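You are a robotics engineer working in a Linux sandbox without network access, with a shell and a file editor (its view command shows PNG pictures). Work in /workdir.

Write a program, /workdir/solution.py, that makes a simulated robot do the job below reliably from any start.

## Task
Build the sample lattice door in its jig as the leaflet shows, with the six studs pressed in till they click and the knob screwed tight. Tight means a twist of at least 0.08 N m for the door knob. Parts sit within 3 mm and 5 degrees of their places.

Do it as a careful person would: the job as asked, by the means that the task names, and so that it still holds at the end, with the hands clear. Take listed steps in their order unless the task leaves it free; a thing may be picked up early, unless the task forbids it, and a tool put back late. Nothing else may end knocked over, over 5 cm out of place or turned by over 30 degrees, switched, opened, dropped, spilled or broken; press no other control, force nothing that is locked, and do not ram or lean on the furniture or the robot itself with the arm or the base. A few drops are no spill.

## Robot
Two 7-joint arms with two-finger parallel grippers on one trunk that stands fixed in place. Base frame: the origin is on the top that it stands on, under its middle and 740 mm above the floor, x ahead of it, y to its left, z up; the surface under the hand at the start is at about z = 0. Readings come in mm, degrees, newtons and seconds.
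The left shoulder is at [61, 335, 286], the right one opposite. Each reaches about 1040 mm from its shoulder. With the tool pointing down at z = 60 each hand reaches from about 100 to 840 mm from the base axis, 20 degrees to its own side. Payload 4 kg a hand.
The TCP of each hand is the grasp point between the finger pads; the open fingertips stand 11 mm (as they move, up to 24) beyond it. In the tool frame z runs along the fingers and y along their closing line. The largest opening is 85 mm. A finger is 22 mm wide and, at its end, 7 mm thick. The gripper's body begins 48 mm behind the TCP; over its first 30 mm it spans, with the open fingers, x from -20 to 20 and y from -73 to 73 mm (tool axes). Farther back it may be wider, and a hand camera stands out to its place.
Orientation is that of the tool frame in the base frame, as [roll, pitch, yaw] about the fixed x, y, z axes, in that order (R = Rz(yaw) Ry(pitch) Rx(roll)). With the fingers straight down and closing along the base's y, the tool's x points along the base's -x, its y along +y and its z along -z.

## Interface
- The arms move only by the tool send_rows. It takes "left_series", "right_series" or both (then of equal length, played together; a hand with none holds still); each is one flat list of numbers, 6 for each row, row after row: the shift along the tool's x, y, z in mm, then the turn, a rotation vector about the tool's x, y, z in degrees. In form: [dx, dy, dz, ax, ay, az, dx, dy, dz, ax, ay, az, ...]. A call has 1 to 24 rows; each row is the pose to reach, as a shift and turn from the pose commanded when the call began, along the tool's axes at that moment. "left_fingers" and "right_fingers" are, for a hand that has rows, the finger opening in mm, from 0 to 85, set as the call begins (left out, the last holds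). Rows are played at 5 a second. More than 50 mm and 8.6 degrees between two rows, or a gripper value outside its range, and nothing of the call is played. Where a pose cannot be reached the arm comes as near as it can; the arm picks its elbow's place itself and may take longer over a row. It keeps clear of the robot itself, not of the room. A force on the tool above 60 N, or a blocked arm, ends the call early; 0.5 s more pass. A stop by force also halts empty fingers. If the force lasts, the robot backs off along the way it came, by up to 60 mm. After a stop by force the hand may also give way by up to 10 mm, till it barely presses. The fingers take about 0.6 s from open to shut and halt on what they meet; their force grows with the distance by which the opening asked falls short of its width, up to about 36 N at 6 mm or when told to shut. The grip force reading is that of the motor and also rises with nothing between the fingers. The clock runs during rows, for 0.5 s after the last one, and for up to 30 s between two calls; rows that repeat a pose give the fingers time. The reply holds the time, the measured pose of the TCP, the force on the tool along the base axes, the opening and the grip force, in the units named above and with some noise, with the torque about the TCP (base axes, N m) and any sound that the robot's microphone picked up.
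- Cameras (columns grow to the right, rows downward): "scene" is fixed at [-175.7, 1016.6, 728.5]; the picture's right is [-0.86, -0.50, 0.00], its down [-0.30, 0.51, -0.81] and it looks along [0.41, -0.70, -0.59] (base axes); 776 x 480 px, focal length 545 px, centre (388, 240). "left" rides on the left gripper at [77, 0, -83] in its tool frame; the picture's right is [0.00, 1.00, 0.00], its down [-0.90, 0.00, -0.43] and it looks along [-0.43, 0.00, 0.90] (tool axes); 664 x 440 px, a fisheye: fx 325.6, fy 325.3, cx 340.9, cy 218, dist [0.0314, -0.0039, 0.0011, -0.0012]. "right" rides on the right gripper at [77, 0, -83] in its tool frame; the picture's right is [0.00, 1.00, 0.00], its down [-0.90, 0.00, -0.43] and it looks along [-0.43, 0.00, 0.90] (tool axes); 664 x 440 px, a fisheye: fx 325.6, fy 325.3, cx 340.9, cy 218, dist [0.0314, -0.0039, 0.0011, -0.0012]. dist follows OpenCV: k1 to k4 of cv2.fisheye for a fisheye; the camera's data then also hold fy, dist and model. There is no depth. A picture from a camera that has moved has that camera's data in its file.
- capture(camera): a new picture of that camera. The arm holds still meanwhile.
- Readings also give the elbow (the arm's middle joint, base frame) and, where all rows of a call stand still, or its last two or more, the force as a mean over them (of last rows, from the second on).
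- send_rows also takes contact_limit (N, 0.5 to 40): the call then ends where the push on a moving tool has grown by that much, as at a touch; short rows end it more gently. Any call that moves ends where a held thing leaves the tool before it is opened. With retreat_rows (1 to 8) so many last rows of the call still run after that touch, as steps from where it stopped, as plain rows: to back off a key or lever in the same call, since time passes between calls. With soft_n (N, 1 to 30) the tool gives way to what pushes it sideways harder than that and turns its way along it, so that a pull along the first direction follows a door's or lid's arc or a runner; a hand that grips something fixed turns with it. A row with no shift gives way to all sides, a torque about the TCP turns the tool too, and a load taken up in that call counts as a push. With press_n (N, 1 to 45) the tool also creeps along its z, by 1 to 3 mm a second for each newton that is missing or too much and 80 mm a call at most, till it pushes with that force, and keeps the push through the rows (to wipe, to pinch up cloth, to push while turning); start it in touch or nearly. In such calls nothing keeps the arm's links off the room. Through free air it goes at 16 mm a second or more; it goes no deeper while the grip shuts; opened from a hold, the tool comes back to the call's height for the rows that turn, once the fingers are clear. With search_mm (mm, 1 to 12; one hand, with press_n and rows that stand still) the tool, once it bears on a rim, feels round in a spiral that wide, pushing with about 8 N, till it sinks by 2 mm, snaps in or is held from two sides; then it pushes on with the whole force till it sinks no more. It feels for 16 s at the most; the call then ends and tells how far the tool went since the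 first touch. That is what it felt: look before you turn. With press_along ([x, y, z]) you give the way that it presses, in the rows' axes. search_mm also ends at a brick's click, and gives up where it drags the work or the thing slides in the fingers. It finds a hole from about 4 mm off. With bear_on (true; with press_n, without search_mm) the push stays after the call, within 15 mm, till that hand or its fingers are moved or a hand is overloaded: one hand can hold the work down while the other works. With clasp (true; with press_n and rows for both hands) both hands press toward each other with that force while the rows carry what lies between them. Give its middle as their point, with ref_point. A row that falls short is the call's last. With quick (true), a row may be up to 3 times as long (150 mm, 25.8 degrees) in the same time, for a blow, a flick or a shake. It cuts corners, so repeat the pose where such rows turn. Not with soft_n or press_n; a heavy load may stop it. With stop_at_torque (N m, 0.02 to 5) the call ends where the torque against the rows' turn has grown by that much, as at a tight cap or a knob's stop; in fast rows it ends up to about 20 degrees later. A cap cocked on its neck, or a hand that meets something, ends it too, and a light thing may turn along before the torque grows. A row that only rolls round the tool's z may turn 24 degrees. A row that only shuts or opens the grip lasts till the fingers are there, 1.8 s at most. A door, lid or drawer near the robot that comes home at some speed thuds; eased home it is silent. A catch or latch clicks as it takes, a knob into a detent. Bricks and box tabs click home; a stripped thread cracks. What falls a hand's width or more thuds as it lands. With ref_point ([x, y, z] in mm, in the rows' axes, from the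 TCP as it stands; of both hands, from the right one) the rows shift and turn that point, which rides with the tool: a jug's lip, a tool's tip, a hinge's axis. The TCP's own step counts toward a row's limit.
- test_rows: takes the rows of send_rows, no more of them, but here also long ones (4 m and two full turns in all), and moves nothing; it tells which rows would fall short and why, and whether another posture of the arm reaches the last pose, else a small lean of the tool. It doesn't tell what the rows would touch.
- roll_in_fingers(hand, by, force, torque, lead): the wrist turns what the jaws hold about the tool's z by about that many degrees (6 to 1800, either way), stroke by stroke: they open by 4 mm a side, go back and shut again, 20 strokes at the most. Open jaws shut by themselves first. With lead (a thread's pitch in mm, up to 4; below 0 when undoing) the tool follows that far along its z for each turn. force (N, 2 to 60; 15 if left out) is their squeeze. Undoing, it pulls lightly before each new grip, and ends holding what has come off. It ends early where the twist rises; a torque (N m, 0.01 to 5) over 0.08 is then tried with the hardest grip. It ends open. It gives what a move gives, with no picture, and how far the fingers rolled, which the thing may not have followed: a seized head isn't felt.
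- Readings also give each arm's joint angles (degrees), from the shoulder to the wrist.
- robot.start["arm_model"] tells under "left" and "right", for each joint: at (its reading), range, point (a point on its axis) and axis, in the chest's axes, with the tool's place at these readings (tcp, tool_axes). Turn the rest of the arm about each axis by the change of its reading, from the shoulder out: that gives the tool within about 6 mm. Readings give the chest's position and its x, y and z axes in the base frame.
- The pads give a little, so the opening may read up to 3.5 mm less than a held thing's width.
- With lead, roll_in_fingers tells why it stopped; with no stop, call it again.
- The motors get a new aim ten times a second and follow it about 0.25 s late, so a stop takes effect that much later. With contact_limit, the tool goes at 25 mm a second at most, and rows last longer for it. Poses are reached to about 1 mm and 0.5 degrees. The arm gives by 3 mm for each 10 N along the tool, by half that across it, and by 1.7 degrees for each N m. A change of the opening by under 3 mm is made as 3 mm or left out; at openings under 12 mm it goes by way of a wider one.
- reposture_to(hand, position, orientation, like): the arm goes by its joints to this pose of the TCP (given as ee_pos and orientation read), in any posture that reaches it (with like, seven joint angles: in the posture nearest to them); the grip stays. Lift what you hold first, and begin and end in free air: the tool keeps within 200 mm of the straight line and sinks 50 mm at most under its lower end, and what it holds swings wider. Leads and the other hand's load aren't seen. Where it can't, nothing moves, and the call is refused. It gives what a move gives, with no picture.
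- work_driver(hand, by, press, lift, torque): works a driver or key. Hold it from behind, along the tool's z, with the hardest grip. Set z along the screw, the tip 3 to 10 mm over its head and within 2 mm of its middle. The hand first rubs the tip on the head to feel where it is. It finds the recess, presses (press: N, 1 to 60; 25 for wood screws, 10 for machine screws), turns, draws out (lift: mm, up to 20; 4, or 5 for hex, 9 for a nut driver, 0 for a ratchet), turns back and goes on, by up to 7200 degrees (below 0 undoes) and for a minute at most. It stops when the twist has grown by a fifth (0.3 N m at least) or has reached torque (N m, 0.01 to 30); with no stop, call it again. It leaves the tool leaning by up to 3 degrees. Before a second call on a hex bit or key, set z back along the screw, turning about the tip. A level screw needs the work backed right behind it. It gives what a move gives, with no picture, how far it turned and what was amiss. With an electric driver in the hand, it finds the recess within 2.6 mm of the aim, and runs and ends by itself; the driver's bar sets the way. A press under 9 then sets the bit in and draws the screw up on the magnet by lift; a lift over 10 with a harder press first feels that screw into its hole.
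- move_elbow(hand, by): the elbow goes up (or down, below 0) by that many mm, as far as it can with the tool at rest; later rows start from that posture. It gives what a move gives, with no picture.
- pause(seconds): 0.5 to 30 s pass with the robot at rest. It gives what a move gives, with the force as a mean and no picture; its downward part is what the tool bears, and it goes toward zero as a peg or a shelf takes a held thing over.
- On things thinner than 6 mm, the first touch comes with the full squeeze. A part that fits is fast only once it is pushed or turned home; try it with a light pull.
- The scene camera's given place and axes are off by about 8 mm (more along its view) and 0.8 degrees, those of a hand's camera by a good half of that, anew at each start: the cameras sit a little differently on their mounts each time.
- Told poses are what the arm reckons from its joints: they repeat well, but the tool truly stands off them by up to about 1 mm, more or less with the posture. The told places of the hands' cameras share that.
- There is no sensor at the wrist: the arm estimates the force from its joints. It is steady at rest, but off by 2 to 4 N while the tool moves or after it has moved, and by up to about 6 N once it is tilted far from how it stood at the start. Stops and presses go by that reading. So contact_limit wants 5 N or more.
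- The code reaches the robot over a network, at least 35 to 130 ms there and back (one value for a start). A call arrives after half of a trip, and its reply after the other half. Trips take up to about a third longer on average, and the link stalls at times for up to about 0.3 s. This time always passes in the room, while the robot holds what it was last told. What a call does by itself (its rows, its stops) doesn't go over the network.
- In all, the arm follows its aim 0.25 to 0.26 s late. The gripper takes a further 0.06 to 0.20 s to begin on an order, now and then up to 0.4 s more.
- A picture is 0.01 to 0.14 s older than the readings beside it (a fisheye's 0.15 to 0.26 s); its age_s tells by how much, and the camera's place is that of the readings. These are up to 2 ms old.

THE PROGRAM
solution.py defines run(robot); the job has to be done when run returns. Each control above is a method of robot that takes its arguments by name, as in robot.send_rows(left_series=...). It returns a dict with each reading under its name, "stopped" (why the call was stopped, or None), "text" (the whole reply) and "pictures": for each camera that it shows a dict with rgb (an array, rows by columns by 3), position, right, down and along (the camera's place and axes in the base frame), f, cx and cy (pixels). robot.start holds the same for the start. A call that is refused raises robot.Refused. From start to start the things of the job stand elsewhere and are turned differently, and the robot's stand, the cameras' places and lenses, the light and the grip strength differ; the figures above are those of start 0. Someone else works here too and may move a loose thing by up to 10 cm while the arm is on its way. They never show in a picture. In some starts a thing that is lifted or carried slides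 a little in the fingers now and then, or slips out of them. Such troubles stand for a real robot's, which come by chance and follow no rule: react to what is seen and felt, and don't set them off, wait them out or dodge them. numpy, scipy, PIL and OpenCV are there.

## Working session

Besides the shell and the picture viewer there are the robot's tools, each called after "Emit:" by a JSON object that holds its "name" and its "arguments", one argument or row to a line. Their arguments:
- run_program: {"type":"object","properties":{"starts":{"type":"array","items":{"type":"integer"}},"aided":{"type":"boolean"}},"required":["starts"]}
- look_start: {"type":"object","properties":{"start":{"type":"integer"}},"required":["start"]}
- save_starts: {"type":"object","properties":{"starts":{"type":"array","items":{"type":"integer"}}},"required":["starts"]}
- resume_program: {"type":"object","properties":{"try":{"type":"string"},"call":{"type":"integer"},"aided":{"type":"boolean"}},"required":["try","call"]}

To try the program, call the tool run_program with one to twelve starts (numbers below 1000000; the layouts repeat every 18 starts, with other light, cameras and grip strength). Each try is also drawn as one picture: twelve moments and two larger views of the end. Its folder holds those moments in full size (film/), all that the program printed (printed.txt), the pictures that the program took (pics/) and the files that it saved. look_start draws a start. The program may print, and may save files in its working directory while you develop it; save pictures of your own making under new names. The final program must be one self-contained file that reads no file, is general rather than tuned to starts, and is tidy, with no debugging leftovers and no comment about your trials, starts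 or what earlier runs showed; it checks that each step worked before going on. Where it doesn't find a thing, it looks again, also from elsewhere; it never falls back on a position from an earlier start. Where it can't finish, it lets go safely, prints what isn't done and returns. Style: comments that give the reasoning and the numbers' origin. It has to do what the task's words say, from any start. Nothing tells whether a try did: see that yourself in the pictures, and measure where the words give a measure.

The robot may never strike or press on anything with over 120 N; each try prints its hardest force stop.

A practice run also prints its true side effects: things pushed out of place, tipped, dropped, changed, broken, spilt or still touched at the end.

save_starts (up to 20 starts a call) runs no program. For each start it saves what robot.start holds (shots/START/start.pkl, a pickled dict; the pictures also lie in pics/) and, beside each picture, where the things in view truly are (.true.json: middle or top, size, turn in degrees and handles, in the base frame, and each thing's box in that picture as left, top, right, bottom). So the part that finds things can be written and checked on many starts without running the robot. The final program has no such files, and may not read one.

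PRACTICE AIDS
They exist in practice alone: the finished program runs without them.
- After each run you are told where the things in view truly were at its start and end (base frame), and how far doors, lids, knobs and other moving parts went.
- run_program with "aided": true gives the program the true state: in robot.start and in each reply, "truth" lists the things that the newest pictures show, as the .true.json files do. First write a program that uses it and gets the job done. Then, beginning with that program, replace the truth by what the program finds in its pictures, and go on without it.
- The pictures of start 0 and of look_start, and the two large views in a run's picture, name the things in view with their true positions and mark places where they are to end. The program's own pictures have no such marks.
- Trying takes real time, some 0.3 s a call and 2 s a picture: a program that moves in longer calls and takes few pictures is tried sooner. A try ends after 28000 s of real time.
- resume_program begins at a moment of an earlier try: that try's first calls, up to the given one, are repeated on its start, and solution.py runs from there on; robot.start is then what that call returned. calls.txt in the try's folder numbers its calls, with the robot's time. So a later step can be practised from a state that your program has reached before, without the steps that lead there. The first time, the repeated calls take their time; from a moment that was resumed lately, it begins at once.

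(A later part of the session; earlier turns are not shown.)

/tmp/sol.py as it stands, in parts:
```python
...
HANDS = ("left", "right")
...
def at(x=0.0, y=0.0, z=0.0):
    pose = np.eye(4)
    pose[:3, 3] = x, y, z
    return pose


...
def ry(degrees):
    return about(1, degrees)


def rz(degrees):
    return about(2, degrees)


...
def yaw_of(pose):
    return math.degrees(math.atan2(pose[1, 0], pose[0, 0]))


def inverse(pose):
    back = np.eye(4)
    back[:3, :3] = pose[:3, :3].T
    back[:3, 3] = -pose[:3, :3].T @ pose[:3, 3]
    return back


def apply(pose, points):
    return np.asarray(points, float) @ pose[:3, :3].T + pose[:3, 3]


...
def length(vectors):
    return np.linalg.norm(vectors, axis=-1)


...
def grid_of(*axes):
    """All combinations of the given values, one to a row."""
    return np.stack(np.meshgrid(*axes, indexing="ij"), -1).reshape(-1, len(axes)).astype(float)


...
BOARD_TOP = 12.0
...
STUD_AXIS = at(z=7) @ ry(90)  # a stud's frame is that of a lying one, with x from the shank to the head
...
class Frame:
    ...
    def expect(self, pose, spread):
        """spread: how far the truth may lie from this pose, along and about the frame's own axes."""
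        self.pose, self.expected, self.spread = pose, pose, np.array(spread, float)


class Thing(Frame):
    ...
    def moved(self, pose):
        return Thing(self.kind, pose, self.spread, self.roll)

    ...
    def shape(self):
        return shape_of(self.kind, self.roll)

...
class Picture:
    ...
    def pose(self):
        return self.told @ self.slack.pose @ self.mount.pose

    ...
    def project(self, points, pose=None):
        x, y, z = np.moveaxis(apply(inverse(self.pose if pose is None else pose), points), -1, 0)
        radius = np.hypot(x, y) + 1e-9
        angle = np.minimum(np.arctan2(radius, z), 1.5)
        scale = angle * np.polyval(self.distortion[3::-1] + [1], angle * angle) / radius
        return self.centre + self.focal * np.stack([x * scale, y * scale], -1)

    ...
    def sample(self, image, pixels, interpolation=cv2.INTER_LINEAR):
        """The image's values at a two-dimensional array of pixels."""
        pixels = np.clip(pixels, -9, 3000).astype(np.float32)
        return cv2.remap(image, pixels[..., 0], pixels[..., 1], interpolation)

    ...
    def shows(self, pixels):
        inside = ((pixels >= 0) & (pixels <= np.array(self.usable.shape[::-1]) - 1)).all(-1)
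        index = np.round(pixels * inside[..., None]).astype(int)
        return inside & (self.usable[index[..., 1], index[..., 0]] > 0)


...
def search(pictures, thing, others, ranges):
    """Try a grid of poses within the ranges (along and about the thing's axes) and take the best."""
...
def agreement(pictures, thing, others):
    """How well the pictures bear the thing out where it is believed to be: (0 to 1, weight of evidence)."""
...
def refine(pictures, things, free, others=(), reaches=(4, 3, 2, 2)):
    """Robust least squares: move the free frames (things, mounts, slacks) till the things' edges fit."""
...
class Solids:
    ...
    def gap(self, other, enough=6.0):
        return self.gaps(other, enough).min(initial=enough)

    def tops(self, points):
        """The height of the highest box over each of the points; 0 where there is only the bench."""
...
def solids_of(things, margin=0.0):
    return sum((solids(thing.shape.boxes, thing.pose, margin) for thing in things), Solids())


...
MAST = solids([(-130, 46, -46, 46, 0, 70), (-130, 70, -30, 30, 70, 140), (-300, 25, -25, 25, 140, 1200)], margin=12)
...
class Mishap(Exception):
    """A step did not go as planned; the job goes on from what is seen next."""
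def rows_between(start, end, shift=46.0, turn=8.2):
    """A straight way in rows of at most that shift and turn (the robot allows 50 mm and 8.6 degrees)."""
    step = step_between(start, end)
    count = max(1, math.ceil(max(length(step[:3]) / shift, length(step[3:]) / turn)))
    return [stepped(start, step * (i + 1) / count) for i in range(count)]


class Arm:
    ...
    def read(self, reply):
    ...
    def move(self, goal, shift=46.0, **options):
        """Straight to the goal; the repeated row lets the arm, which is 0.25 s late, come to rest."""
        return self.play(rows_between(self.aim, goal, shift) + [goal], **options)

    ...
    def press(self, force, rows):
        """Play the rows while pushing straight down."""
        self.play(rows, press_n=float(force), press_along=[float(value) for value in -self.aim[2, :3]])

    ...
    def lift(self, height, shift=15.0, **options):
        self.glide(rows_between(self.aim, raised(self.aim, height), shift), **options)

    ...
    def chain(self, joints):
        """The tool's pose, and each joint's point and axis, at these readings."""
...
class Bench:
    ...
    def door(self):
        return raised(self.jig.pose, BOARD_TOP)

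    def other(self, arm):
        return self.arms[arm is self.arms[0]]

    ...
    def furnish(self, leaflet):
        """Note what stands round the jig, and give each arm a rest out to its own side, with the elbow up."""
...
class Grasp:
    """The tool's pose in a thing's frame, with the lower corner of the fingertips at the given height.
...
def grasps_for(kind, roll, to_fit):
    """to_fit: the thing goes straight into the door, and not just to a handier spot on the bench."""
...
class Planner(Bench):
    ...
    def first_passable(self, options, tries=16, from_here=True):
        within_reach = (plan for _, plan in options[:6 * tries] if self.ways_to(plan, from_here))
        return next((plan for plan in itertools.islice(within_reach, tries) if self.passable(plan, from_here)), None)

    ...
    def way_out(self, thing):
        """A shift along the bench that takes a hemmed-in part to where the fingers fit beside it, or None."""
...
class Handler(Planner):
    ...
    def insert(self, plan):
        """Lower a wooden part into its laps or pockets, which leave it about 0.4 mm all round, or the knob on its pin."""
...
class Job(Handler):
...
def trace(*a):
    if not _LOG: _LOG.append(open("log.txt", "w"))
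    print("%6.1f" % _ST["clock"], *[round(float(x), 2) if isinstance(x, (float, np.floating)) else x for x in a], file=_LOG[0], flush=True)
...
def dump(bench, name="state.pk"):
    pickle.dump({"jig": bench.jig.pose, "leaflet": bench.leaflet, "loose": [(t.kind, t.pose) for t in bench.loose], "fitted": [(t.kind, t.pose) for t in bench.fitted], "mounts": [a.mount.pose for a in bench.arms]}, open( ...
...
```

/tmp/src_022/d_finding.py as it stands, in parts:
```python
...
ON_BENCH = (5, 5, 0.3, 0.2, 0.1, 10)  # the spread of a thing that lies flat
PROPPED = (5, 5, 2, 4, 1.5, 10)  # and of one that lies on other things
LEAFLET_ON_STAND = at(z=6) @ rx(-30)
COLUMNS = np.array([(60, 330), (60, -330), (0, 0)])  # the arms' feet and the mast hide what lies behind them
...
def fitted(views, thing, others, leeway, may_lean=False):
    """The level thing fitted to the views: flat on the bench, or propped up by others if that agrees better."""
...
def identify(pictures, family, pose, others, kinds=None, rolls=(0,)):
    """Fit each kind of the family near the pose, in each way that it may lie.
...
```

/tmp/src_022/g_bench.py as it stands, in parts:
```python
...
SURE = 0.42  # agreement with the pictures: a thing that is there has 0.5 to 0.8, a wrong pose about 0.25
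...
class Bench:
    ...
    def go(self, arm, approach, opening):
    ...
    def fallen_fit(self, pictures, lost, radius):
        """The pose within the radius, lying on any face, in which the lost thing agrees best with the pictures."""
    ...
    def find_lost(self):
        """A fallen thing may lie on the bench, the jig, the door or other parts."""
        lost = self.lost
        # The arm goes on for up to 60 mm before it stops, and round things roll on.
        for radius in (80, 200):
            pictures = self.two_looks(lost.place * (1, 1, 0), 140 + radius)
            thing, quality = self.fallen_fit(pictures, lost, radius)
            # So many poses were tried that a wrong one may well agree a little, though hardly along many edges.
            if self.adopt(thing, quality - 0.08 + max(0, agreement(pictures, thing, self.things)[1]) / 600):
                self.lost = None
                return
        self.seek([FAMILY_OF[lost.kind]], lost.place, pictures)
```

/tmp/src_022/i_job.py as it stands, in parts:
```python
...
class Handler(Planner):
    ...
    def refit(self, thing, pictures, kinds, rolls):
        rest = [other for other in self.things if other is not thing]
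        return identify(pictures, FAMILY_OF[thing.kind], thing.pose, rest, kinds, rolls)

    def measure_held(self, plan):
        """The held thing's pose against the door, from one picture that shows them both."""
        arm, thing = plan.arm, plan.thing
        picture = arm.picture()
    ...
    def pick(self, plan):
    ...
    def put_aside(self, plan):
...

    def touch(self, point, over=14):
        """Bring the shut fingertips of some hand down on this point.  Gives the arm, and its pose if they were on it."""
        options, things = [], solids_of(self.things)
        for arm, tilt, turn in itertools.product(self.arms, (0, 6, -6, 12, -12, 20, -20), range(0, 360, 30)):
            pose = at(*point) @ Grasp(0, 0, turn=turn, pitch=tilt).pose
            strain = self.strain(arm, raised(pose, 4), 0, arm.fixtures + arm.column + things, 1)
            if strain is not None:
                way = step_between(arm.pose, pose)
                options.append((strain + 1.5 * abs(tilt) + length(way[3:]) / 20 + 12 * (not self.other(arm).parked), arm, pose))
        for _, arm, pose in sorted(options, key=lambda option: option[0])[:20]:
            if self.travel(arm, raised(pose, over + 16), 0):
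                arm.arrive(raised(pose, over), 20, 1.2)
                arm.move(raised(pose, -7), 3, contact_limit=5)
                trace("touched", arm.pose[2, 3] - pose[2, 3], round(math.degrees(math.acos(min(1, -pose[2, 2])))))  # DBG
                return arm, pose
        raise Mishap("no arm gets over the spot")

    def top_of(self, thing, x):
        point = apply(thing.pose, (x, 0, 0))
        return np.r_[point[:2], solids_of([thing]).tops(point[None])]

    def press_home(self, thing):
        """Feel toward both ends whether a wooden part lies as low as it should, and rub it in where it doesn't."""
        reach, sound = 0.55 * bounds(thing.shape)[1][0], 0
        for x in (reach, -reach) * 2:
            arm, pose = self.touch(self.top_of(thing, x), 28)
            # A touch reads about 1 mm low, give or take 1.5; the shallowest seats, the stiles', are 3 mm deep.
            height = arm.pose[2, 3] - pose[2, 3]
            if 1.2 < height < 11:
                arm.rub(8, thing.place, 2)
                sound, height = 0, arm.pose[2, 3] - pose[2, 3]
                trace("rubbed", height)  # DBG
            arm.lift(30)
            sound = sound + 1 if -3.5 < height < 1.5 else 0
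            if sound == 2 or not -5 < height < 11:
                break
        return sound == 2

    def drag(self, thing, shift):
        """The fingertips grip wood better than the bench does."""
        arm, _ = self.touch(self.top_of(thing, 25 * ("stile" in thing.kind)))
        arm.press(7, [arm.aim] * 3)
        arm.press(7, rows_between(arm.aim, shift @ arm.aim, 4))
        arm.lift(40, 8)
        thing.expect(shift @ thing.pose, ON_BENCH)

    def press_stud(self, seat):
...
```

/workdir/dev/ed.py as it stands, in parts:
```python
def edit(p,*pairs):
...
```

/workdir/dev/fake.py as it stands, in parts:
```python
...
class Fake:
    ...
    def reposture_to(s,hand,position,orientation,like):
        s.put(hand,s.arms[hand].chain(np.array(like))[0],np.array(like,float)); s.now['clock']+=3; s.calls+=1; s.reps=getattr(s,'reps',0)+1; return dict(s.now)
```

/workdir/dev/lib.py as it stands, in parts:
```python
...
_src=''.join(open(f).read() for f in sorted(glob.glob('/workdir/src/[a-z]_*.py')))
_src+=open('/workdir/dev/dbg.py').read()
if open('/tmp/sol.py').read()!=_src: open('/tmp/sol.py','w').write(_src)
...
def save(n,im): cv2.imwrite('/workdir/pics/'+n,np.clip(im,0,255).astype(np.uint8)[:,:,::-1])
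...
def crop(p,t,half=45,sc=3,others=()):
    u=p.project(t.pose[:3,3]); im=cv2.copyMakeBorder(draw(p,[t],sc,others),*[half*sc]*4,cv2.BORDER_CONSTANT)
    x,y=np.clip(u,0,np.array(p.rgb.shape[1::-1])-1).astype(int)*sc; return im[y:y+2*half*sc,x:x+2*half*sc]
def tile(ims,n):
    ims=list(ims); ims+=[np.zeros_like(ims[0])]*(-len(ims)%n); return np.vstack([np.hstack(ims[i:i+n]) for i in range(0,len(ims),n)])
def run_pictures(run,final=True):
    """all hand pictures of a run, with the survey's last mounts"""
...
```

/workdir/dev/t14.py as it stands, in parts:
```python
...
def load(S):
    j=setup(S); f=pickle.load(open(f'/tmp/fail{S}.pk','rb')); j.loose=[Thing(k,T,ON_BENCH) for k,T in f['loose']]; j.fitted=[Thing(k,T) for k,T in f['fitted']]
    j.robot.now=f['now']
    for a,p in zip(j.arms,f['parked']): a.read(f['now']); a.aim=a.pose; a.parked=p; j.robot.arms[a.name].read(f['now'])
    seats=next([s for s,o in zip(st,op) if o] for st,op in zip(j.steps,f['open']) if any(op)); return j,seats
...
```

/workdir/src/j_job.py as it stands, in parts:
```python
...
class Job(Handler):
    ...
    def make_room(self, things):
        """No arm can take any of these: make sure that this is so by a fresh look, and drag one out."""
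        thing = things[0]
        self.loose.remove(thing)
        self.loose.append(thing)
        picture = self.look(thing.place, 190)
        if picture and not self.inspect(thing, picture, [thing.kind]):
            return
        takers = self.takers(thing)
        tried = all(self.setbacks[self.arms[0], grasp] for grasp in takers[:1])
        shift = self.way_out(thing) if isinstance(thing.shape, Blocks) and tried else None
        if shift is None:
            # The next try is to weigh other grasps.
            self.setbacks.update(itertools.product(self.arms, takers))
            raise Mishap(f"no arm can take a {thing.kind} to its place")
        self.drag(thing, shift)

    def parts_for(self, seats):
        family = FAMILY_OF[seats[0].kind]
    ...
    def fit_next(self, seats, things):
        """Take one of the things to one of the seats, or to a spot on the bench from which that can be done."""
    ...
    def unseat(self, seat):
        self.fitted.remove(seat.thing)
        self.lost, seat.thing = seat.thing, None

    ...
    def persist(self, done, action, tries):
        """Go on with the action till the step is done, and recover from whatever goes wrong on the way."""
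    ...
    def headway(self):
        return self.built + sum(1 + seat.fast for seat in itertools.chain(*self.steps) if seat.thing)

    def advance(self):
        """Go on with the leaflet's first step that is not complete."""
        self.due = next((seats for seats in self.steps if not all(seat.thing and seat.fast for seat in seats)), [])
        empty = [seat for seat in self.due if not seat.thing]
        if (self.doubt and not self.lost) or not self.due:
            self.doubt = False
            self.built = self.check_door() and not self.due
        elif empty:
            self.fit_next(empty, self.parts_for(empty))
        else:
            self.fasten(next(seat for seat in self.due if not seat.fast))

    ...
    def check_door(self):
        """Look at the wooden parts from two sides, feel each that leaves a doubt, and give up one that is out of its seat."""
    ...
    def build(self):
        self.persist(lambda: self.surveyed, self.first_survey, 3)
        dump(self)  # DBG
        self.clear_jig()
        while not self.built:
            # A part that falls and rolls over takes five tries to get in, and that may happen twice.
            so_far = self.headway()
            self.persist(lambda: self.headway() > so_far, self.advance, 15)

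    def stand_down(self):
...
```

View /workdir/pics/p.png

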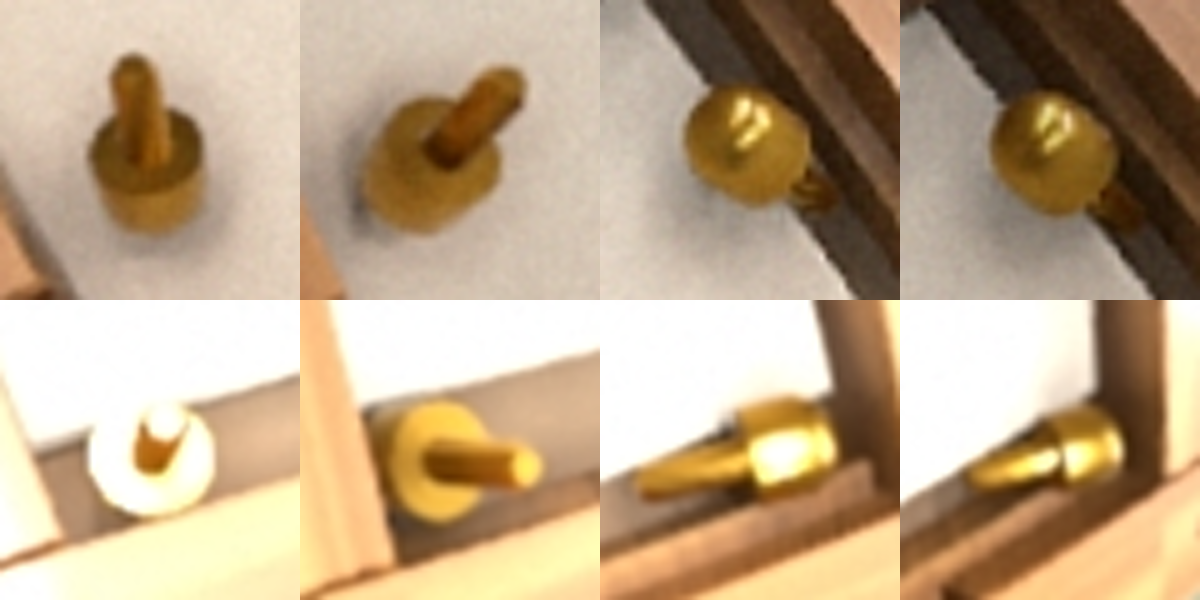

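```bash
cd /workdir; cat > /tmp/e1.py <<'E'
import sys; sys.path.insert(0,'/workdir/dev')
from ed import edit
edit('src/d_finding.py',
('''PROPPED = (5, 5, 2, 4, 1.5, 10)  # and of one that lies on other things
''','''PROPPED = (5, 5, 2, 4, 1.5, 10)  # of one that lies on other things
TUMBLED = (3, 3, 3, 0.1, 10, 10)  # and of a stud or knob that has come to rest at any tilt
'''))
open('src/d_finding.py','a').write('''

def brass_spots(pictures, lost, others, radius):
    """The three spots within the radius at which a lost stud's or knob's head would appear most like brass."""
    ticks = np.arange(-radius, radius, 2.0)
    points = (grid_of(ticks, ticks, (0,)) + lost.place).reshape(len(ticks), -1, 3)
    points[..., 2] = solids_of(others).tops(points) + lost.shape.profile[:, 0].max()
    score = np.zeros(points.shape[:2], np.float32)
    for picture in pictures:
        pixels = picture.project(points)
        red, green, blue = np.moveaxis(picture.sample(picture.rgb, pixels).astype(float), -1, 0)
        # This ratio is about 0.3 for the light wood, in the light as in the shade, and 0.6 for brass.
        score += cv2.blur(np.clip((green - blue) / (red + 20) - 0.3, 0, 0.3) * picture.shows(pixels), (5, 5))
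    spots, taken = [], [other.place for other in others if isinstance(other.shape, Turned)]
    for _ in range(3):
        for place in taken + spots:
            score[length(points[..., :2] - place[:2]) < 13] = 0
        spots.append(points[np.unravel_index(score.argmax(), score.shape)])
    return spots


def tumbled(pictures, kind, spot, others):
    """The fit of a stud or knob whose head is at about this spot, and whose axis may point any way."""
    lying = Thing(kind, at(), TUMBLED, 90 * (kind == "knob"))
    head = apply(lying.shape.axis, (0, 0, 21 if kind == "knob" else 5))
    fits = [lying.moved(at(*spot) @ rz(turn) @ ry(tilt) @ at(*-head))
            for tilt, step in ((-40, 45), (0, 45), (40, 45), (85, 180)) for turn in range(0, 360, step)]
    for count in (5, 2, 1):
        for fit in fits:
            search(pictures, fit, others, np.array([4, 4, 4, 0, 15, 15]) * (1 if count == 5 else 0.5))
            fit.expect(fit.pose, TUMBLED)
            refine(pictures, [fit], [fit], others, (3, 2) * (count < 5))
        fits = sorted(fits, key=lambda fit: -agreement(pictures, fit, others)[1])[:count]
    return fits[0]
''')
E
python3 /tmp/e1.py; cat > dev/t62.py <<'E'
from lib import *
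from fake import Fake
sol.trace=lambda *a:None
d=lambda th:'%4d %s %s'%(th.roll,th.place.round(1),Rotation.from_matrix(th.pose[:3,:3]).as_euler('xyz',degrees=True).round(0))
def world(run,steps):
    st=pickle.load(open(f'../runs/{run}/state.pk','rb')); j=Job(Fake(0)); j.jig=Thing('jig',st['jig']); j.furnish(st['leaflet'])
    for k in steps:
        for s in j.steps[k]: s.thing=Thing(s.kind,j.door@s.pose@(inverse(STUD_AXIS) if s.kind=='stud' else at())); j.fitted.append(s.thing)
    return j
CASES=[('022_start9',(54,55),'stud',(313.8,191.3)),('022_start6',(96,97),'stud',(193.8,358.2)),('022_start15',(60,61),'stud',(402.7,486.9)),('022_start15',(60,61),'stud',(300,520)),
('022_start0',(122,123),'knob',(304.7,-33)),('022_start8',(115,116),'knob',(304.6,-127.2)),('022_start16',(125,126),'knob',(362.6,-132.9)),('022_start3',(125,126),'knob',(314.6,-141.6)),('022_start11',(117,118),'knob',(272.2,213.2))]
if __name__=='__main__':
  ims=[]; out=[]
  for run,ns,kind,xy in CASES:
    j=world(run,(0,1) if kind=='stud' else (0,1,3,4,5,6)); P=run_pictures(run); pics=[P[n-1]() for n in ns]
    lost=Thing(kind,at(*xy,55)); lost.handled=True; t=time.time()
    spots=brass_spots(pics,lost,j.things,80); fits=[tumbled(pics,kind,s,j.things) for s in spots]
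    print(run,kind,round(time.time()-t))
    for s,f in zip(spots,fits): print('   ',s,d(f),np.round(agreement(pics,f,j.things),2))
    f=max(fits,key=lambda f:agreement(pics,f,j.things)[1]); out.append((f.pose,f.roll))
    ims+=[crop(p,f,36,4,j.things) for p in pics]
  pickle.dump(out,open('/tmp/tumbled.pk','wb'))
  save('p.png',tile(ims,6))
E
cd dev; python3 t62.py
```

```text
022_start9 stud 12
    [313.8 145.3  22.7]    0 [307.1 144.3  27.7] [62. 65. 61.] [ 0.7 45.7]
    [361.8 269.3  21.7]    0 [360.2 275.2  18.8] [  -6.   17. -100.] [0.5 8.3]
    [361.8 255.3  21.7]    0 [360.3 266.4  22. ] [  -5.    5. -100.] [0.5 8. ]
022_start6 stud 14
    [247.8 394.2  22.8]    0 [246.7 390.6  21. ] [   4.  -39. -142.] [ 0.6 23.2]
    [203.8 424.2  38.8]    0 [206.3 423.9  34.1] [ 14. -28. -70.] [ 0.8 33.8]
    [253.8 406.2  18.8]    0 [252.9 401.8   4.3] [-18. -28.  34.] [0.5 1.1]
022_start15 stud 10
    [364.7 440.9  18.9]    0 [369.5 441.   17.9] [  44.   80. -136.] [0.4 0.9]
    [410.7 530.9  21.9]    0 [406.9 533.7  21.7] [  2. -21. -60.] [ 0.4 -1.3]
    [410.7 512.9  21.9]    0 [408.  509.7  19.7] [ -0. -35. -89.] [0.4 2.1]
022_start15 stud 11
    [290.  550.   18.9]    0 [288.1 550.   15.3] [ -1.  -8. 176.] [ 0.5 17.4]
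    [364.  440.   18.9]    0 [369.2 440.8  16.5] [  37.   75. -142.] [ 0.4 -2.8]
    [274.  552.   18.9]    0 [284.1 550.7  13.5] [  0. -20. 179.] [0.5 9.7]
022_start0 knob 17
    [278.7  -1.   28. ]   90 [279.7   4.7  14.6] [   1.    7. -159.] [ 0.6 28.7]
    [272.7  11.   28. ]   90 [284.3   3.4  18.4] [  11.   24. -161.] [ 0.6 30.1]
    [288.7   9.   28. ]   90 [285.3  17.6  13.5] [ 16. -29. 104.] [ 0.3 -6. ]
022_start8 knob 18
    [ 274.6 -117.2   28.3]   90 [ 281.6 -111.1   17.9] [   2.   22. -179.] [ 0.6 41. ]
    [ 274.6 -103.2   28.3]   90 [ 279.7 -108.7   19.7] [ -5.  13. 174.] [ 0.6 38.2]
    [ 286.6 -111.2   28.3]   90 [ 283.9 -111.9   18. ] [  18.  -42. -159.] [0.4 2.1]
022_start16 knob 17
    [364.6 -96.9  28.1]   90 [ 365.6 -102.6   17.1] [-1. 21. 43.] [ 0.6 42.5]
    [ 376.6 -102.9   28.1]   90 [363.7 -97.4  16.2] [  -9.  -34. -166.] [0.5 7.5]
    [ 358.6 -108.9   24.1]   90 [ 357.1 -103.3    3.6] [  0.   1. -50.] [ 0.4 -1.8]
022_start3 knob 18
    [ 328.6 -161.6   28.3]   90 [ 325.2 -158.4   17.3] [  1.   6. -71.] [ 0.7 46.2]
    [ 322.6 -149.6   28.3]   90 [ 335.  -155.5   17.8] [-24.  47. 103.] [0.4 0.8]
    [ 316.6 -167.6   28.3]   90 [ 318.2 -158.1   12.2] [  6. -72.  88.] [ 0.4 -0. ]
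022_start11 knob 17
    [286.2 247.2  24.3]   90 [286.  239.1  14. ] [-0. 20. 90.] [ 0.6 30.1]
    [286.2 231.2  28.3]   90 [284.  228.1  14.4] [  -8.  -57. -125.] [ 0.3 -4.2]
    [274.2 241.2  24.3]   90 [273.8 235.3   9.9] [  3. -69. -94.] [ 0.4 -0. ]
```

View /workdir/pics/p.png

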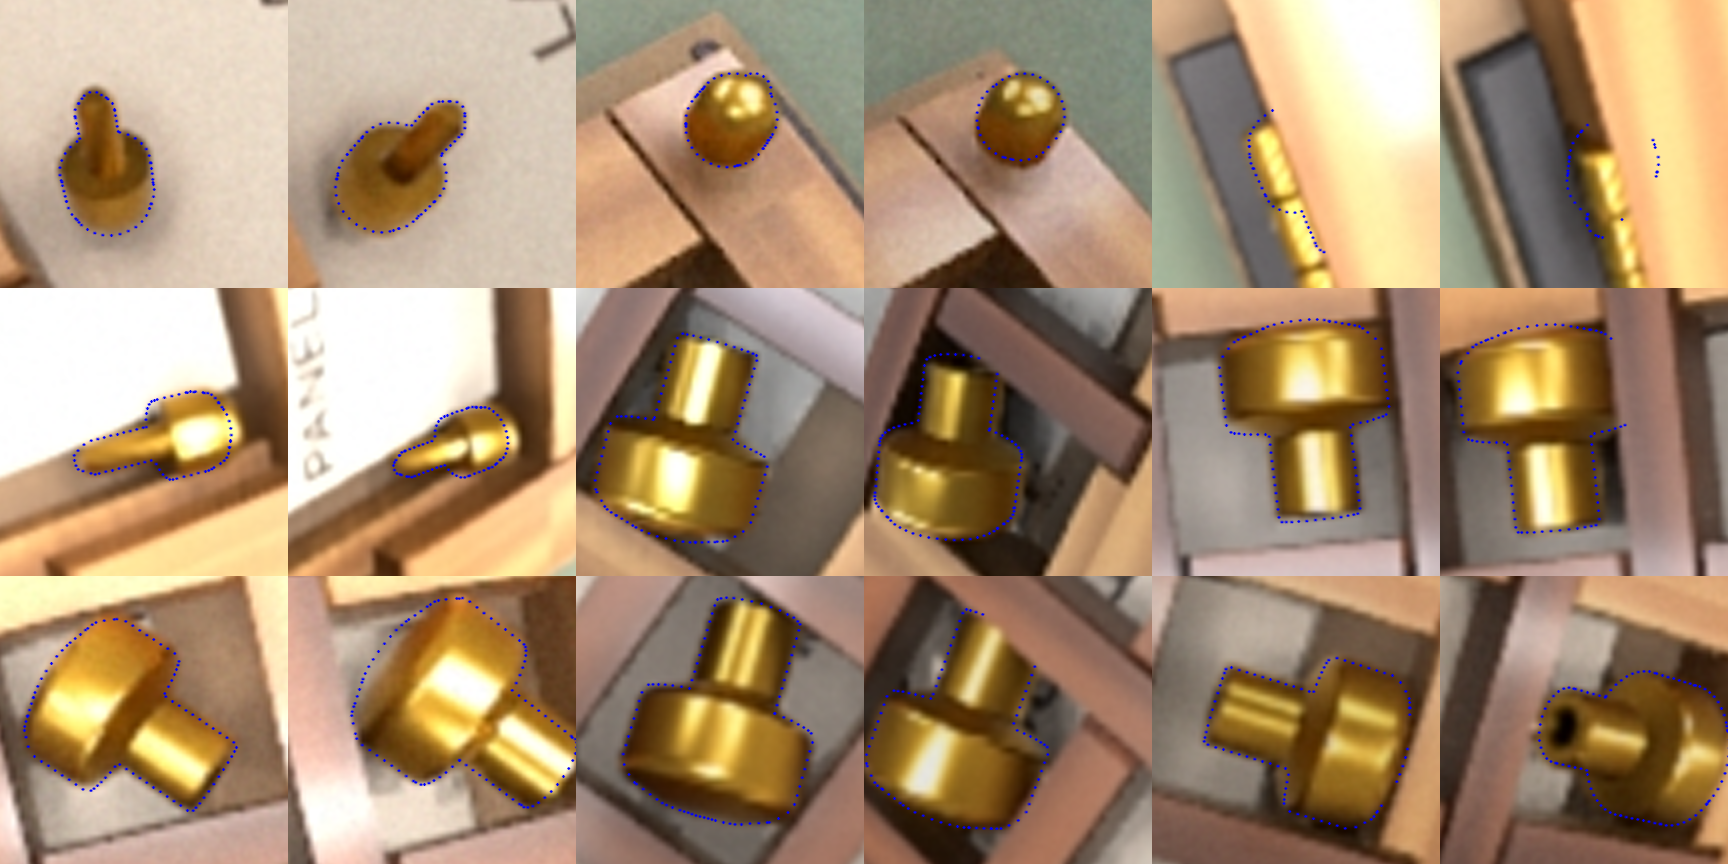

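```bash
cd /workdir; cat > /tmp/e2.py <<'E'
import sys; sys.path.insert(0,'/workdir/dev')
from ed import edit
s=open('src/d_finding.py').read()
s=s[:s.index('def tumbled(')]+'''def head_of(thing):
    """The middle of a stud's or knob's head."""
    return apply(thing.pose @ thing.shape.axis, (0, 0, 21 if thing.kind == "knob" else 5))


def tumbled(pictures, kind, spot, others):
    """The fit of a stud or knob whose head is at about this spot, and whose axis may point any way."""
    lying = Thing(kind, at(), TUMBLED, 90 * (kind == "knob"))

    def tilted(head, turn, tilt):
        return lying.moved(at(*head) @ rz(turn) @ ry(tilt) @ at(*-head_of(lying)))

    def bettered(fit, leeway):
        search(pictures, fit, others, leeway * np.array([4, 4, 4, 0, 15, 15]))
        fit.expect(fit.pose, TUMBLED)
        refine(pictures, [fit], [fit], others, (3, 2) * (leeway < 1))
        # Its turn about its own axis does not show, so it is taken to have none.
        (x, y, z), (*_, level) = (fit.pose @ lying.shape.axis)[:3, 2], lying.shape.axis[:3, 2]
        return tilted(head_of(fit), math.degrees(math.atan2(y, x)), math.degrees(math.asin(level) - math.asin(z)))

    fits = [tilted(spot, turn, tilt) for tilt, step in ((-40, 45), (0, 45), (40, 45), (85, 180)) for turn in range(0, 360, step)]
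    for leeway, count in ((1, 5), (0.5, 2), (0.5, 1)):
        fits = sorted((bettered(fit, leeway) for fit in fits), key=lambda fit: -agreement(pictures, fit, others)[1])[:count]
    return fits[0]
'''
open('src/d_finding.py','w').write(s)
edit('src/g_bench.py',
('''            thing, quality = self.fallen_fit(pictures, lost, radius)
''','''            thing, quality = self.fallen_fit(pictures, lost, radius)
            if isinstance(lost.shape, Turned) and (quality < SURE + 0.25 or thing.place[2] > 3):
                fits = [tumbled(pictures, lost.kind, spot, self.things) for spot in brass_spots(pictures, lost, self.things, radius)]
                # A fit with more freedom always agrees a little better, and even a hinge makes about 8.
                least = max(7, agreement(pictures, thing, self.things)[1]) + 8
                for fit in fits:
                    agrees, evidence = agreement(pictures, fit, self.things)
                    trace("tumbled", fit.place, fit.pose[2, 0], agrees, evidence, least)  # DBG
                    if evidence > least:
                        thing, quality, least = fit, agrees, evidence
'''))
edit('src/i_job.py',
('''        rest = [other for other in self.things if other is not thing]
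        return identify(''','''        rest = [other for other in self.things if other is not thing]
        if tuple(thing.spread) == TUMBLED:
            seen = thing.moved(thing.pose)
            refine(pictures, [seen], [seen], rest)
            return seen, agreement(pictures, seen, rest)[0], math.inf
        return identify('''),
('''    def touch(self, point, over=14):
        """Bring the shut fingertips of some hand down on this point.  Gives the arm, and its pose if they were on it."""
        options, things = [], solids_of(self.things)
        for arm, tilt, turn in itertools.product(self.arms, (0, 6, -6, 12, -12, 20, -20), range(0, 360, 30)):
            pose = at(*point) @ Grasp(0, 0, turn=turn, pitch=tilt).pose
''','''    def touch(self, *points, over=14):
        """Bring the shut fingertips of some hand down on one of the points.  Gives the arm, and its pose if they were on it."""
        options, things = [], solids_of(self.things)
        for arm, point, tilt, turn in itertools.product(self.arms, points, (0, 6, -6, 12, -12, 20, -20), range(0, 360, 30)):
            pose = at(*point) @ Grasp(0, 0, turn=turn, pitch=tilt).pose
'''),
('''                options.append((strain + 1.5 * abs(tilt) + length(way[3:]) / 20 + 12 * (not self.other(arm).parked), arm, pose))
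''','''                strain += 1.5 * abs(tilt) + 4 * length(point - points[0])
                options.append((strain + length(way[3:]) / 20 + 12 * (not self.other(arm).parked), arm, pose))
'''),
('self.touch(self.top_of(thing, x), 28)','self.touch(self.top_of(thing, x), over=28)'),
('''    def drag(self, thing, shift):
        """The fingertips grip wood better than the bench does."""
        arm, _ = self.touch(self.top_of(thing, 25 * ("stile" in thing.kind)))
        arm.press(7, [arm.aim] * 3)
        arm.press(7, rows_between(arm.aim, shift @ arm.aim, 4))
        arm.lift(40, 8)
        thing.expect(shift @ thing.pose, ON_BENCH)
''','''    def drag(self, thing, shift, *points):
        """The fingertips grip a part better than the bench does."""
        arm, _ = self.touch(*points)
        arm.press(7, [arm.aim] * 3)
        arm.press(7, rows_between(arm.aim, shift @ arm.aim, 4))
        arm.lift(40, 8)
        thing.expect(shift @ thing.pose, ON_BENCH)

    def roll_out(self, thing):
        """Roll a cornered stud or knob toward the open, each time by another of the three best ways, and find it anew."""
        self.loose.remove(thing)
        self.lost = thing
        walls = solids_of(other for other in self.things if other is not self.jig or thing.place[2] < 6)
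        walls += MAST + self.room + self.arms[0].column + self.arms[1].column
        shifts = [at(*apply(rz(yaw_of(self.jig.pose) + bearing), (20, 0, 0))) for bearing in range(0, 360, 45)]
        shifts.sort(key=lambda shift: -solids_of([thing.moved(shift @ thing.pose)]).gap(walls, 30))
        self.setbacks[thing.kind] += 1
        # The fingertips are 14 mm thick, so they may have to stand off the head's middle.  Their way is checked to
        # 4 mm over the point.
        top = head_of(thing) + (0, 0, thing.shape.profile[:, 0].max() - 4 + 16 * (thing.pose[2, 0] < -0.9))
        self.drag(thing, shifts[(self.setbacks[thing.kind] - 1) % 3], *(top + part * shifts[0][:3, 3] for part in (0, 0.2, 0.4)))
        self.find_lost()
'''))
edit('src/j_job.py',
('''        shift = self.way_out(thing) if isinstance(thing.shape, Blocks) and tried else None
''','''        if tried and isinstance(thing.shape, Turned):
            bars = [(bar.kind == "long bar", solids_of([bar]).gap(solids_of([thing]), 200), bar) for bar in self.things
                    if "bar" in bar.kind and bar.place[2] > BOARD_TOP]
            # No finger fits beside a knob in the lattice.  The short bars lie on the long ones, so they go first.
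            caged = any(gap < 20 for _, gap, _ in bars)
            return self.lift_out(min(bars, key=lambda entry: entry[:2])[2]) if caged else self.roll_out(thing)
        shift = self.way_out(thing) if tried else None
'''),
('''        self.drag(thing, shift)

''','''        self.drag(thing, shift, self.top_of(thing, 25 * ("stile" in thing.kind)))

    def lift_out(self, bar):
        plan = self.first_passable(self.options(bar, [bar.pose], grasps_for(bar.kind, 0, True)))
        if not plan:
            raise Mishap(f"no arm can lift a {bar.kind} out")
        self.plan = plan
        self.go(plan.arm, plan.approach, plan.wide)
        for seat in itertools.chain(*self.steps):
            if seat.thing is bar:
                self.unseat(seat)
                self.loose.append(bar)
        self.pick(plan)
        self.put_aside(plan)

'''),
('''        if (self.doubt and not self.lost) or not self.due:
            self.doubt = False
            self.built = self.check_door() and not self.due
''','''        fallen_in = [thing for thing in self.loose if thing.kind == "knob" and thing.handled and thing.place[2] > 6]
        if fallen_in:
            self.fit_next(self.steps[-1], fallen_in)
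        elif (self.doubt and not self.lost) or not self.due:
            self.doubt = False
            self.built = self.check_door() and not self.due
'''),
('''            # A part that falls and rolls over takes five tries to get in, and that may happen twice.
            so_far = self.headway()
            self.persist(lambda: self.headway() > so_far, self.advance, 15)
''','''            # The longest way round is for a knob in the lattice: five bars out and in again, and as many tries for itself.
            so_far = self.headway()
            self.persist(lambda: self.headway() > so_far, self.advance, 25)
'''))
E
python3 /tmp/e2.py; cd dev; python3 t62.py; cat fake.py | head -80; cat t11.py dry.sh
```

```text
022_start9 stud 10
    [313.8 145.3  22.7]    0 [310.8 138.4  26.1] [-0. 65. 60.] [ 0.7 44.4]
    [361.8 269.3  21.7]    0 [360.5 258.9  22.4] [ 0. 44. 95.] [0.5 6.7]
    [361.8 255.3  21.7]    0 [362.3 271.1  19.6] [  0.  27. -93.] [0.4 1.7]
022_start6 stud 13
    [247.8 394.2  22.8]    0 [246.4 391.9  18.2] [   0.  -37. -140.] [ 0.6 24.3]
    [203.8 424.2  38.8]    0 [203.4 426.6  30.5] [  0. -22. -65.] [ 0.7 33.6]
    [253.8 406.2  18.8]    0 [255.8 404.6   5.2] [  0. -58.  -4.] [0.5 3.6]
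022_start15 stud 10
    [364.7 440.9  18.9]    0 [366.3 446.9  17.1] [  -0.   80. -123.] [0.4 2. ]
    [410.7 530.9  21.9]    0 [406.8 533.5  21.7] [  0. -22. -60.] [ 0.4 -0.9]
    [410.7 512.9  21.9]    0 [408.  509.6  19.6] [  0. -35. -89.] [0.4 1.9]
022_start15 stud 12
    [290.  550.   18.9]    0 [288.8 549.7  15.7] [  0.  -5. 175.] [ 0.5 19.2]
    [364.  440.   18.9]    0 [367.3 445.3  15.8] [   0.   74. -138.] [ 0.4 -2.7]
    [274.  552.   18.9]    0 [284.1 550.8  13.5] [  0. -19. 179.] [0.5 9.7]
022_start0 knob 17
    [278.7  -1.   28. ]   90 [279.6   5.   14.6] [   0.    7. -160.] [ 0.6 29. ]
    [272.7  11.   28. ]   90 [283.9   5.7  18.2] [   0.   25. -165.] [ 0.6 29.6]
    [288.7   9.   28. ]   90 [294.8   9.3  15.2] [  0. -50. -26.] [ 0.4 -2.7]
022_start8 knob 18
    [ 274.6 -117.2   28.3]   90 [ 281.6 -110.8   18. ] [   0.   22. -179.] [ 0.6 39.6]
    [ 274.6 -103.2   28.3]   90 [ 280.  -109.9   19.4] [  0.  14. 176.] [ 0.6 38.9]
    [ 286.6 -111.2   28.3]   90 [ 289.  -104.9   15.9] [  0.   1. 179.] [0.4 1.6]
022_start16 knob 18
    [364.6 -96.9  28.1]   90 [ 365.5 -102.6   17.2] [ 0. 21. 43.] [ 0.6 42.9]
    [ 376.6 -102.9   28.1]   90 [365.5 -99.8  16.1] [   0.  -28. -159.] [0.5 6.6]
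    [ 358.6 -108.9   24.1]   90 [ 357.1 -103.3    3.6] [ -0.   1. -50.] [ 0.4 -1.8]
022_start3 knob 16
    [ 328.6 -161.6   28.3]   90 [ 325.  -158.4   17.3] [  0.   6. -71.] [ 0.7 45.8]
    [ 322.6 -149.6   28.3]   90 [ 331.6 -157.5   17.5] [  0.  49. 113.] [0.4 1.1]
    [ 316.6 -167.6   28.3]   90 [ 313.  -179.4   10. ] [   0.  -60. -128.] [ 0.4 -0.8]
022_start11 knob 18
    [286.2 247.2  24.3]   90 [286.  239.1  14. ] [-0. 20. 90.] [ 0.6 30.2]
    [286.2 231.2  28.3]   90 [287.7 225.7  14.1] [   0.  -57. -113.] [ 0.3 -4.9]
    [274.2 241.2  24.3]   90 [269.3 236.6   8. ] [   0.  -64. -112.] [ 0.3 -2.7]
# kinematic stand-in for the robot (no pictures, no contacts)
from lib import *
class Fake:
    def __init__(s,start):
        s.start=pickle.load(open(f'/workdir/shots/{start}/start.pkl','rb')); s.now=dict(s.start); s.arms={h:Arm(s,h) for h in HANDS}; s.rows=0; s.calls=0; s.worst=99
    def put(s,h,T,q):
        s.now[h+'_ee_pos']=list(T[:3,3]); s.now[h+'_orientation']=list(Rotation.from_matrix(T[:3,:3]).as_euler('xyz',degrees=True)); s.now[h+'_joint angles']=list(q); s.arms[h].read(s.now)
    def send_rows(s,**k):
        h='left' if 'left_series' in k else 'right'; a=s.arms[h]; V=np.reshape(k[h+'_series'],(-1,6)); P=[stepped(a.pose,v) for v in V]
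        for x,y in zip([a.pose]+P,P):
            d=step_between(x,y); assert length(d[:3])<50 and (length(d[3:])<8.6 or length(d[3:5])<.1),d
        lim=a.limits; a.limits=lim*0+(-999,999); Q=a.follow(a.joints,P); a.limits=lim; assert Q,'lost'
        s.worst=min(s.worst,min(np.minimum(q-lim[:,0],lim[:,1]-q).min() for q in Q))
        if h+'_fingers' in k: s.now[h+'_grip_width']=k[h+'_fingers']
        s.put(h,P[-1],Q[-1]); s.rows+=len(P); s.calls+=1; s.now['clock']+=len(P)*.2+.6; return dict(s.now)
    def reposture_to(s,hand,position,orientation,like):
        s.put(hand,s.arms[hand].chain(np.array(like))[0],np.array(like,float)); s.now['clock']+=3; s.calls+=1; s.reps=getattr(s,'reps',0)+1; return dict(s.now)
# dry run of the planner on surveyed layouts
from fake import *
L=[]
sol.trace=lambda *a:L.append(' '.join(str(x) for x in a)); sol.trace_move=sol.dump=lambda *a:None
def go(S):
    st=pickle.load(open(f'../states/{S}.pk','rb')); r=Fake(S); j=Job(r); t=time.time(); out=[]
    j.jig=Thing('jig',st['jig']); j.furnish(st['leaflet']); j.loose=[Thing(k,T,ON_BENCH) for k,T in st['loose']]
    for a in j.arms: r.reposture_to(a.name,0,0,a.rest); a.read(r.now); a.aim=a.pose; a.parked=True
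    Arm.picture=lambda s:None; j.surveyed=True; j.inspect=lambda *a:True; j.misfit=lambda *a:0; j.seek=j.align=lambda *a:None; j.check_door=lambda:True; j.press_home=lambda t:[j.touch(j.top_of(t,x*0.55*bounds(t.shape)[1][0]),28)[0].lift(30) for x in (1,-1)] and True
    j.measure_held=lambda p:p.arm.pose@p.in_hand; j.lower=lambda p,aim,l:(p.arm.move(aim),0)[1]; sol.agreement=lambda *a:(1,1); sol.search=sol.refine=lambda *a:None
    sf=Arm.set_fingers
    def pick(p,old=j.pick):
        v=p.grasp.pose; out.append('%s%s:%s%d/%d'%(p.thing.kind[:2],'*' if p.goal[2,3]<5 else '',p.arm.name[0],v[0,3]+v[0,2]*24,round(math.degrees(math.acos(-v[2,2])))))
        r.next=p.grasp.width; old(p)
    def send(old=r.send_rows,**k):
        for h in HANDS:
            if k.get(h+'_fingers')==0: k[h+'_fingers']=getattr(r,'next',0)
        o=old(**k); o['text']='heard: snap'; return o
    r.send_rows=send; j.pick=pick
    def up(*a,old=j.touch):
        arm,T=old(*a); out.append('P%s%d'%(arm.name[0],round(math.degrees(math.acos(min(1,-T[2,2])))))); return arm,T
    def rr(*a,old=j.reach_round):
        arm,T,f=old(*a); out.append('K%s%d%s'%(arm.name[0],round(math.degrees(math.acos(min(1,-T[2,2])))),'' if f else 'c')); return arm,T,f
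    j.touch=up; j.reach_round=rr; r.roll_in_fingers=lambda **k:dict(r.now,text='stopped: rose to the torque')
    def persist(done,action,n):
        for i in range(n):
            if done(): return
            action()
    j.persist=persist
    def rec():
        raise Mishap(L[-1])
    j.recover=rec
    try: j.build()
    except Mishap as e:
        out.append('FAIL '+str(e)); pickle.dump({'loose':[(t.kind,t.pose) for t in j.loose],'fitted':[(t.kind,t.pose) for t in j.fitted],'now':r.now,'open':[[x.thing is None for x in st_] for st_ in j.steps],'parked':[a.parked for a in j.arms]},open(f'/tmp/fail{S}.pk','wb'))
    print(S,round(r.now['clock']),'s',round(time.time()-t),'cpu',getattr(r,'reps',0),'rep',' '.join(out),flush=True)
for S in map(int,sys.argv[1:]): go(S)
#!/bin/bash
# dry.sh starts... : two at a time, 150 s each at most
cd /workdir/dev; python3 -c "import lib"; printf '%s\n' "$@" | xargs -P2 -I{} sh -c 'timeout 280 python3 t11.py {} 2>&1 | tail -1 | grep . || echo {} TIMEOUT'
```

```bash
cd /workdir; cat > /tmp/e3.py <<'E'
import sys; sys.path.insert(0,'/workdir/dev')
from ed import edit
edit('src/i_job.py',
('''        # The fingertips are 14 mm thick, so they may have to stand off the head's middle.  Their way is checked to
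        # 4 mm over the point.
        top = head_of(thing) + (0, 0, thing.shape.profile[:, 0].max() - 4 + 16 * (thing.pose[2, 0] < -0.9))
        self.drag(thing, shifts[(self.setbacks[thing.kind] - 1) % 3], *(top + part * shifts[0][:3, 3] for part in (0, 0.2, 0.4)))
''','''        end = apply(thing.pose @ thing.shape.axis, (0, *thing.shape.profile[0]))
        top = max(end, head_of(thing) + (0, 0, thing.shape.profile[:, 0].max()), key=lambda point: point[2])
        # The fingertips are 14 mm thick, so they may have to stand off the top's middle, and need room 4 mm below it.
        points = [top - (0, 0, 4) + part * shifts[0][:3, 3] for part in (0, 0.2, 0.4)]
        self.drag(thing, shifts[(self.setbacks[thing.kind] - 1) % 3], *points)
'''))
edit('src/j_job.py',
('''                self.unseat(seat)
                self.loose.append(bar)
''','''                self.fitted.remove(bar)
                self.loose.append(bar)
                seat.thing = None
'''))
E
python3 /tmp/e3.py; sed -i 's/bounds(t.shape)\[1\]\[0\]),28)/bounds(t.shape)[1][0]),over=28)/; s/def up(\*a,old=j.touch):/def up(*a,old=j.touch,**k):/; s/arm,T=old(\*a); out.append(.P/arm,T=old(*a,**k); out.append('"'"'P/' dev/t11.py; grep -n "def up" -A1 dev/t11.py
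cat > dev/t63.py <<'E'
# dry recovery from tumbled poses
from t62 import *
sol.trace_move=sol.dump=lambda *a:None
T=pickle.load(open('/tmp/tumbled.pk','rb'))
def dry(j,out):
    r=j.robot
    for a in j.arms: r.reposture_to(a.name,0,0,a.rest); a.read(r.now); a.aim=a.pose; a.parked=True
    Arm.picture=lambda s:None; j.surveyed=True; j.inspect=lambda *a:True; j.misfit=lambda *a:0; j.seek=j.align=lambda *a:None; j.check_door=lambda:True; j.press_home=lambda t:True
    j.measure_held=lambda p:p.arm.pose@p.in_hand; j.lower=lambda p,aim,l:(p.arm.move(aim),0)[1]; sol.agreement=lambda *a:(1,1); sol.search=sol.refine=lambda *a:None
    def pick(p,old=j.pick):
        out.append('%s%s:%s w%d t%d'%(p.thing.kind,'' if p.seat else '*',p.arm.name[0],p.grasp.width,round(math.degrees(math.acos(min(1,-p.pick[2,2]))))))
        r.next=p.grasp.width; old(p)
    def send(old=r.send_rows,**k):
        for h in HANDS:
            if k.get(h+'_fingers')==0: k[h+'_fingers']=getattr(r,'next',0)
        o=old(**k); o['text']='heard: snap'; return o
    r.send_rows=send; j.pick=pick
    def drag(t,s,*p,old=j.drag):
        P=t.pose; old(t,s,*p); t.expect(s@P,TUMBLED); out.append('drag %s'%(inverse(j.jig.pose)[:2,:2]@s[:2,3]).round())
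    j.drag=drag
    def fl(): j.loose.append(j.lost); j.lost=None
    j.find_lost=fl
if __name__=='__main__':
  for i in map(int,sys.argv[1:]):
    run,ns,kind,xy=CASES[i]; pose,roll=T[i]
    if i==1: pose=at(246.4,391.9,18.2)@rz(-140)@ry(-37)
    if i==2: pose=at(366.3,446.9,17.1)@rz(-123)@ry(80)
    j=world(run,(0,1) if kind=='stud' else (0,1,2,3,4,5,6)); t=Thing(kind,pose,TUMBLED,roll); t.handled=True; j.loose=[t]; out=[]; dry(j,out); t0=time.time()
    for s in j.steps[2]: s.fast=kind=='knob'
    so=j.headway()
    for n in range(25):
        try: j.advance()
        except Mishap as e: out.append('['+str(e)+']')
        if j.headway()>so: break
    print(i,run,apply(inverse(j.door),head_of(Thing(kind,pose,TUMBLED,roll))).round(),n+1,round(time.time()-t0),'cpu |',' | '.join(out),flush=True)
E
cd dev; python3 -c "import lib"; (timeout 560 python3 t63.py 0 1 2 3 4 5 & timeout 560 python3 t63.py 6 7 8; wait)
```

```text
20:    def up(*a,old=j.touch,**k):
21-        arm,T=old(*a,**k); out.append('P%s%d'%(arm.name[0],round(math.degrees(math.acos(min(1,-T[2,2])))))); return arm,T
0 022_start9 [24. 40. 13.] 2 29 cpu | stud*:l w5 t60 | stud:l w13 t18
6 022_start16 [117.  45.  18.] 11 46 cpu | short bar*:r w10 t0 | short bar*:r w10 t0 | short bar*:r w10 t0 | long bar*:r w10 t0 | drag [-14. -14.] | knob*:r w24 t36 | long bar:r w10 t10 | short bar:r w10 t0 | short bar:r w10 t0 | short bar:r w10 t0 | knob:r w24 t10
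1 022_start6 [-122.  -28.   15.] 2 22 cpu | stud*:l w14 t27 | stud:l w13 t18
7 022_start3 [82.  2. 19.] 6 20 cpu | short bar*:r w10 t0 | short bar*:r w10 t0 | knob*:r w30 t6 | short bar:r w10 t0 | short bar:r w10 t0 | knob:r w24 t10
8 022_start11 [-25. -38.  15.] 12 41 cpu | short bar*:l w10 t0 | short bar*:l w10 t0 | short bar*:l w10 t0 | long bar*:l w10 t10 | drag [20. -0.] | drag [ 0. 20.] | knob*:r w24 t20 | long bar:r w10 t0 | short bar:r w10 t0 | short bar:r w10 t0 | short bar:r w10 t0 | knob:r w24 t10
```

```bash
cd /workdir/dev; sed -i "s/        if j.headway()>so: break/        if os.environ.get('V'): print(out[-1:],round(time.time()-t0),len(j.takers(t)) if t in j.loose else '',flush=True)\n        if j.headway()>so: break/; s/^from t62 import \*/from t62 import *\nimport os/" t63.py; (V=1 timeout 400 python3 t63.py 2 > /tmp/o2 & timeout 400 python3 t63.py 3 4 5; wait); cat /tmp/o2
```

```text
3 022_start15 [-130.  -40.   11.] 3 40 cpu | drag [14. 14.] | stud*:l w13 t5 | stud:l w13 t18
4 022_start0 [117. -49.  18.] 4 14 cpu | short bar*:l w10 t0 | knob*:l w24 t25 | short bar:l w10 t0 | knob:l w24 t10
5 022_start8 [ 31. -50.  18.] 6 19 cpu | short bar*:r w10 t0 | short bar*:r w10 t0 | knob*:l w24 t22 | short bar:l w10 t0 | short bar:l w10 t0 | knob:l w24 t10
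['drag [ 14. -14.]'] 32 0
['drag [20. -0.]'] 76 0
['drag [20. -0.]'] 121 0
['drag [-14. -14.]'] 162 0
['drag [ -0. -20.]'] 204 0
['drag [ 0. 20.]'] 245 0
['drag [20. -0.]'] 285 0
['drag [-20.   0.]'] 326 0
['drag [ 14. -14.]'] 366 0
```

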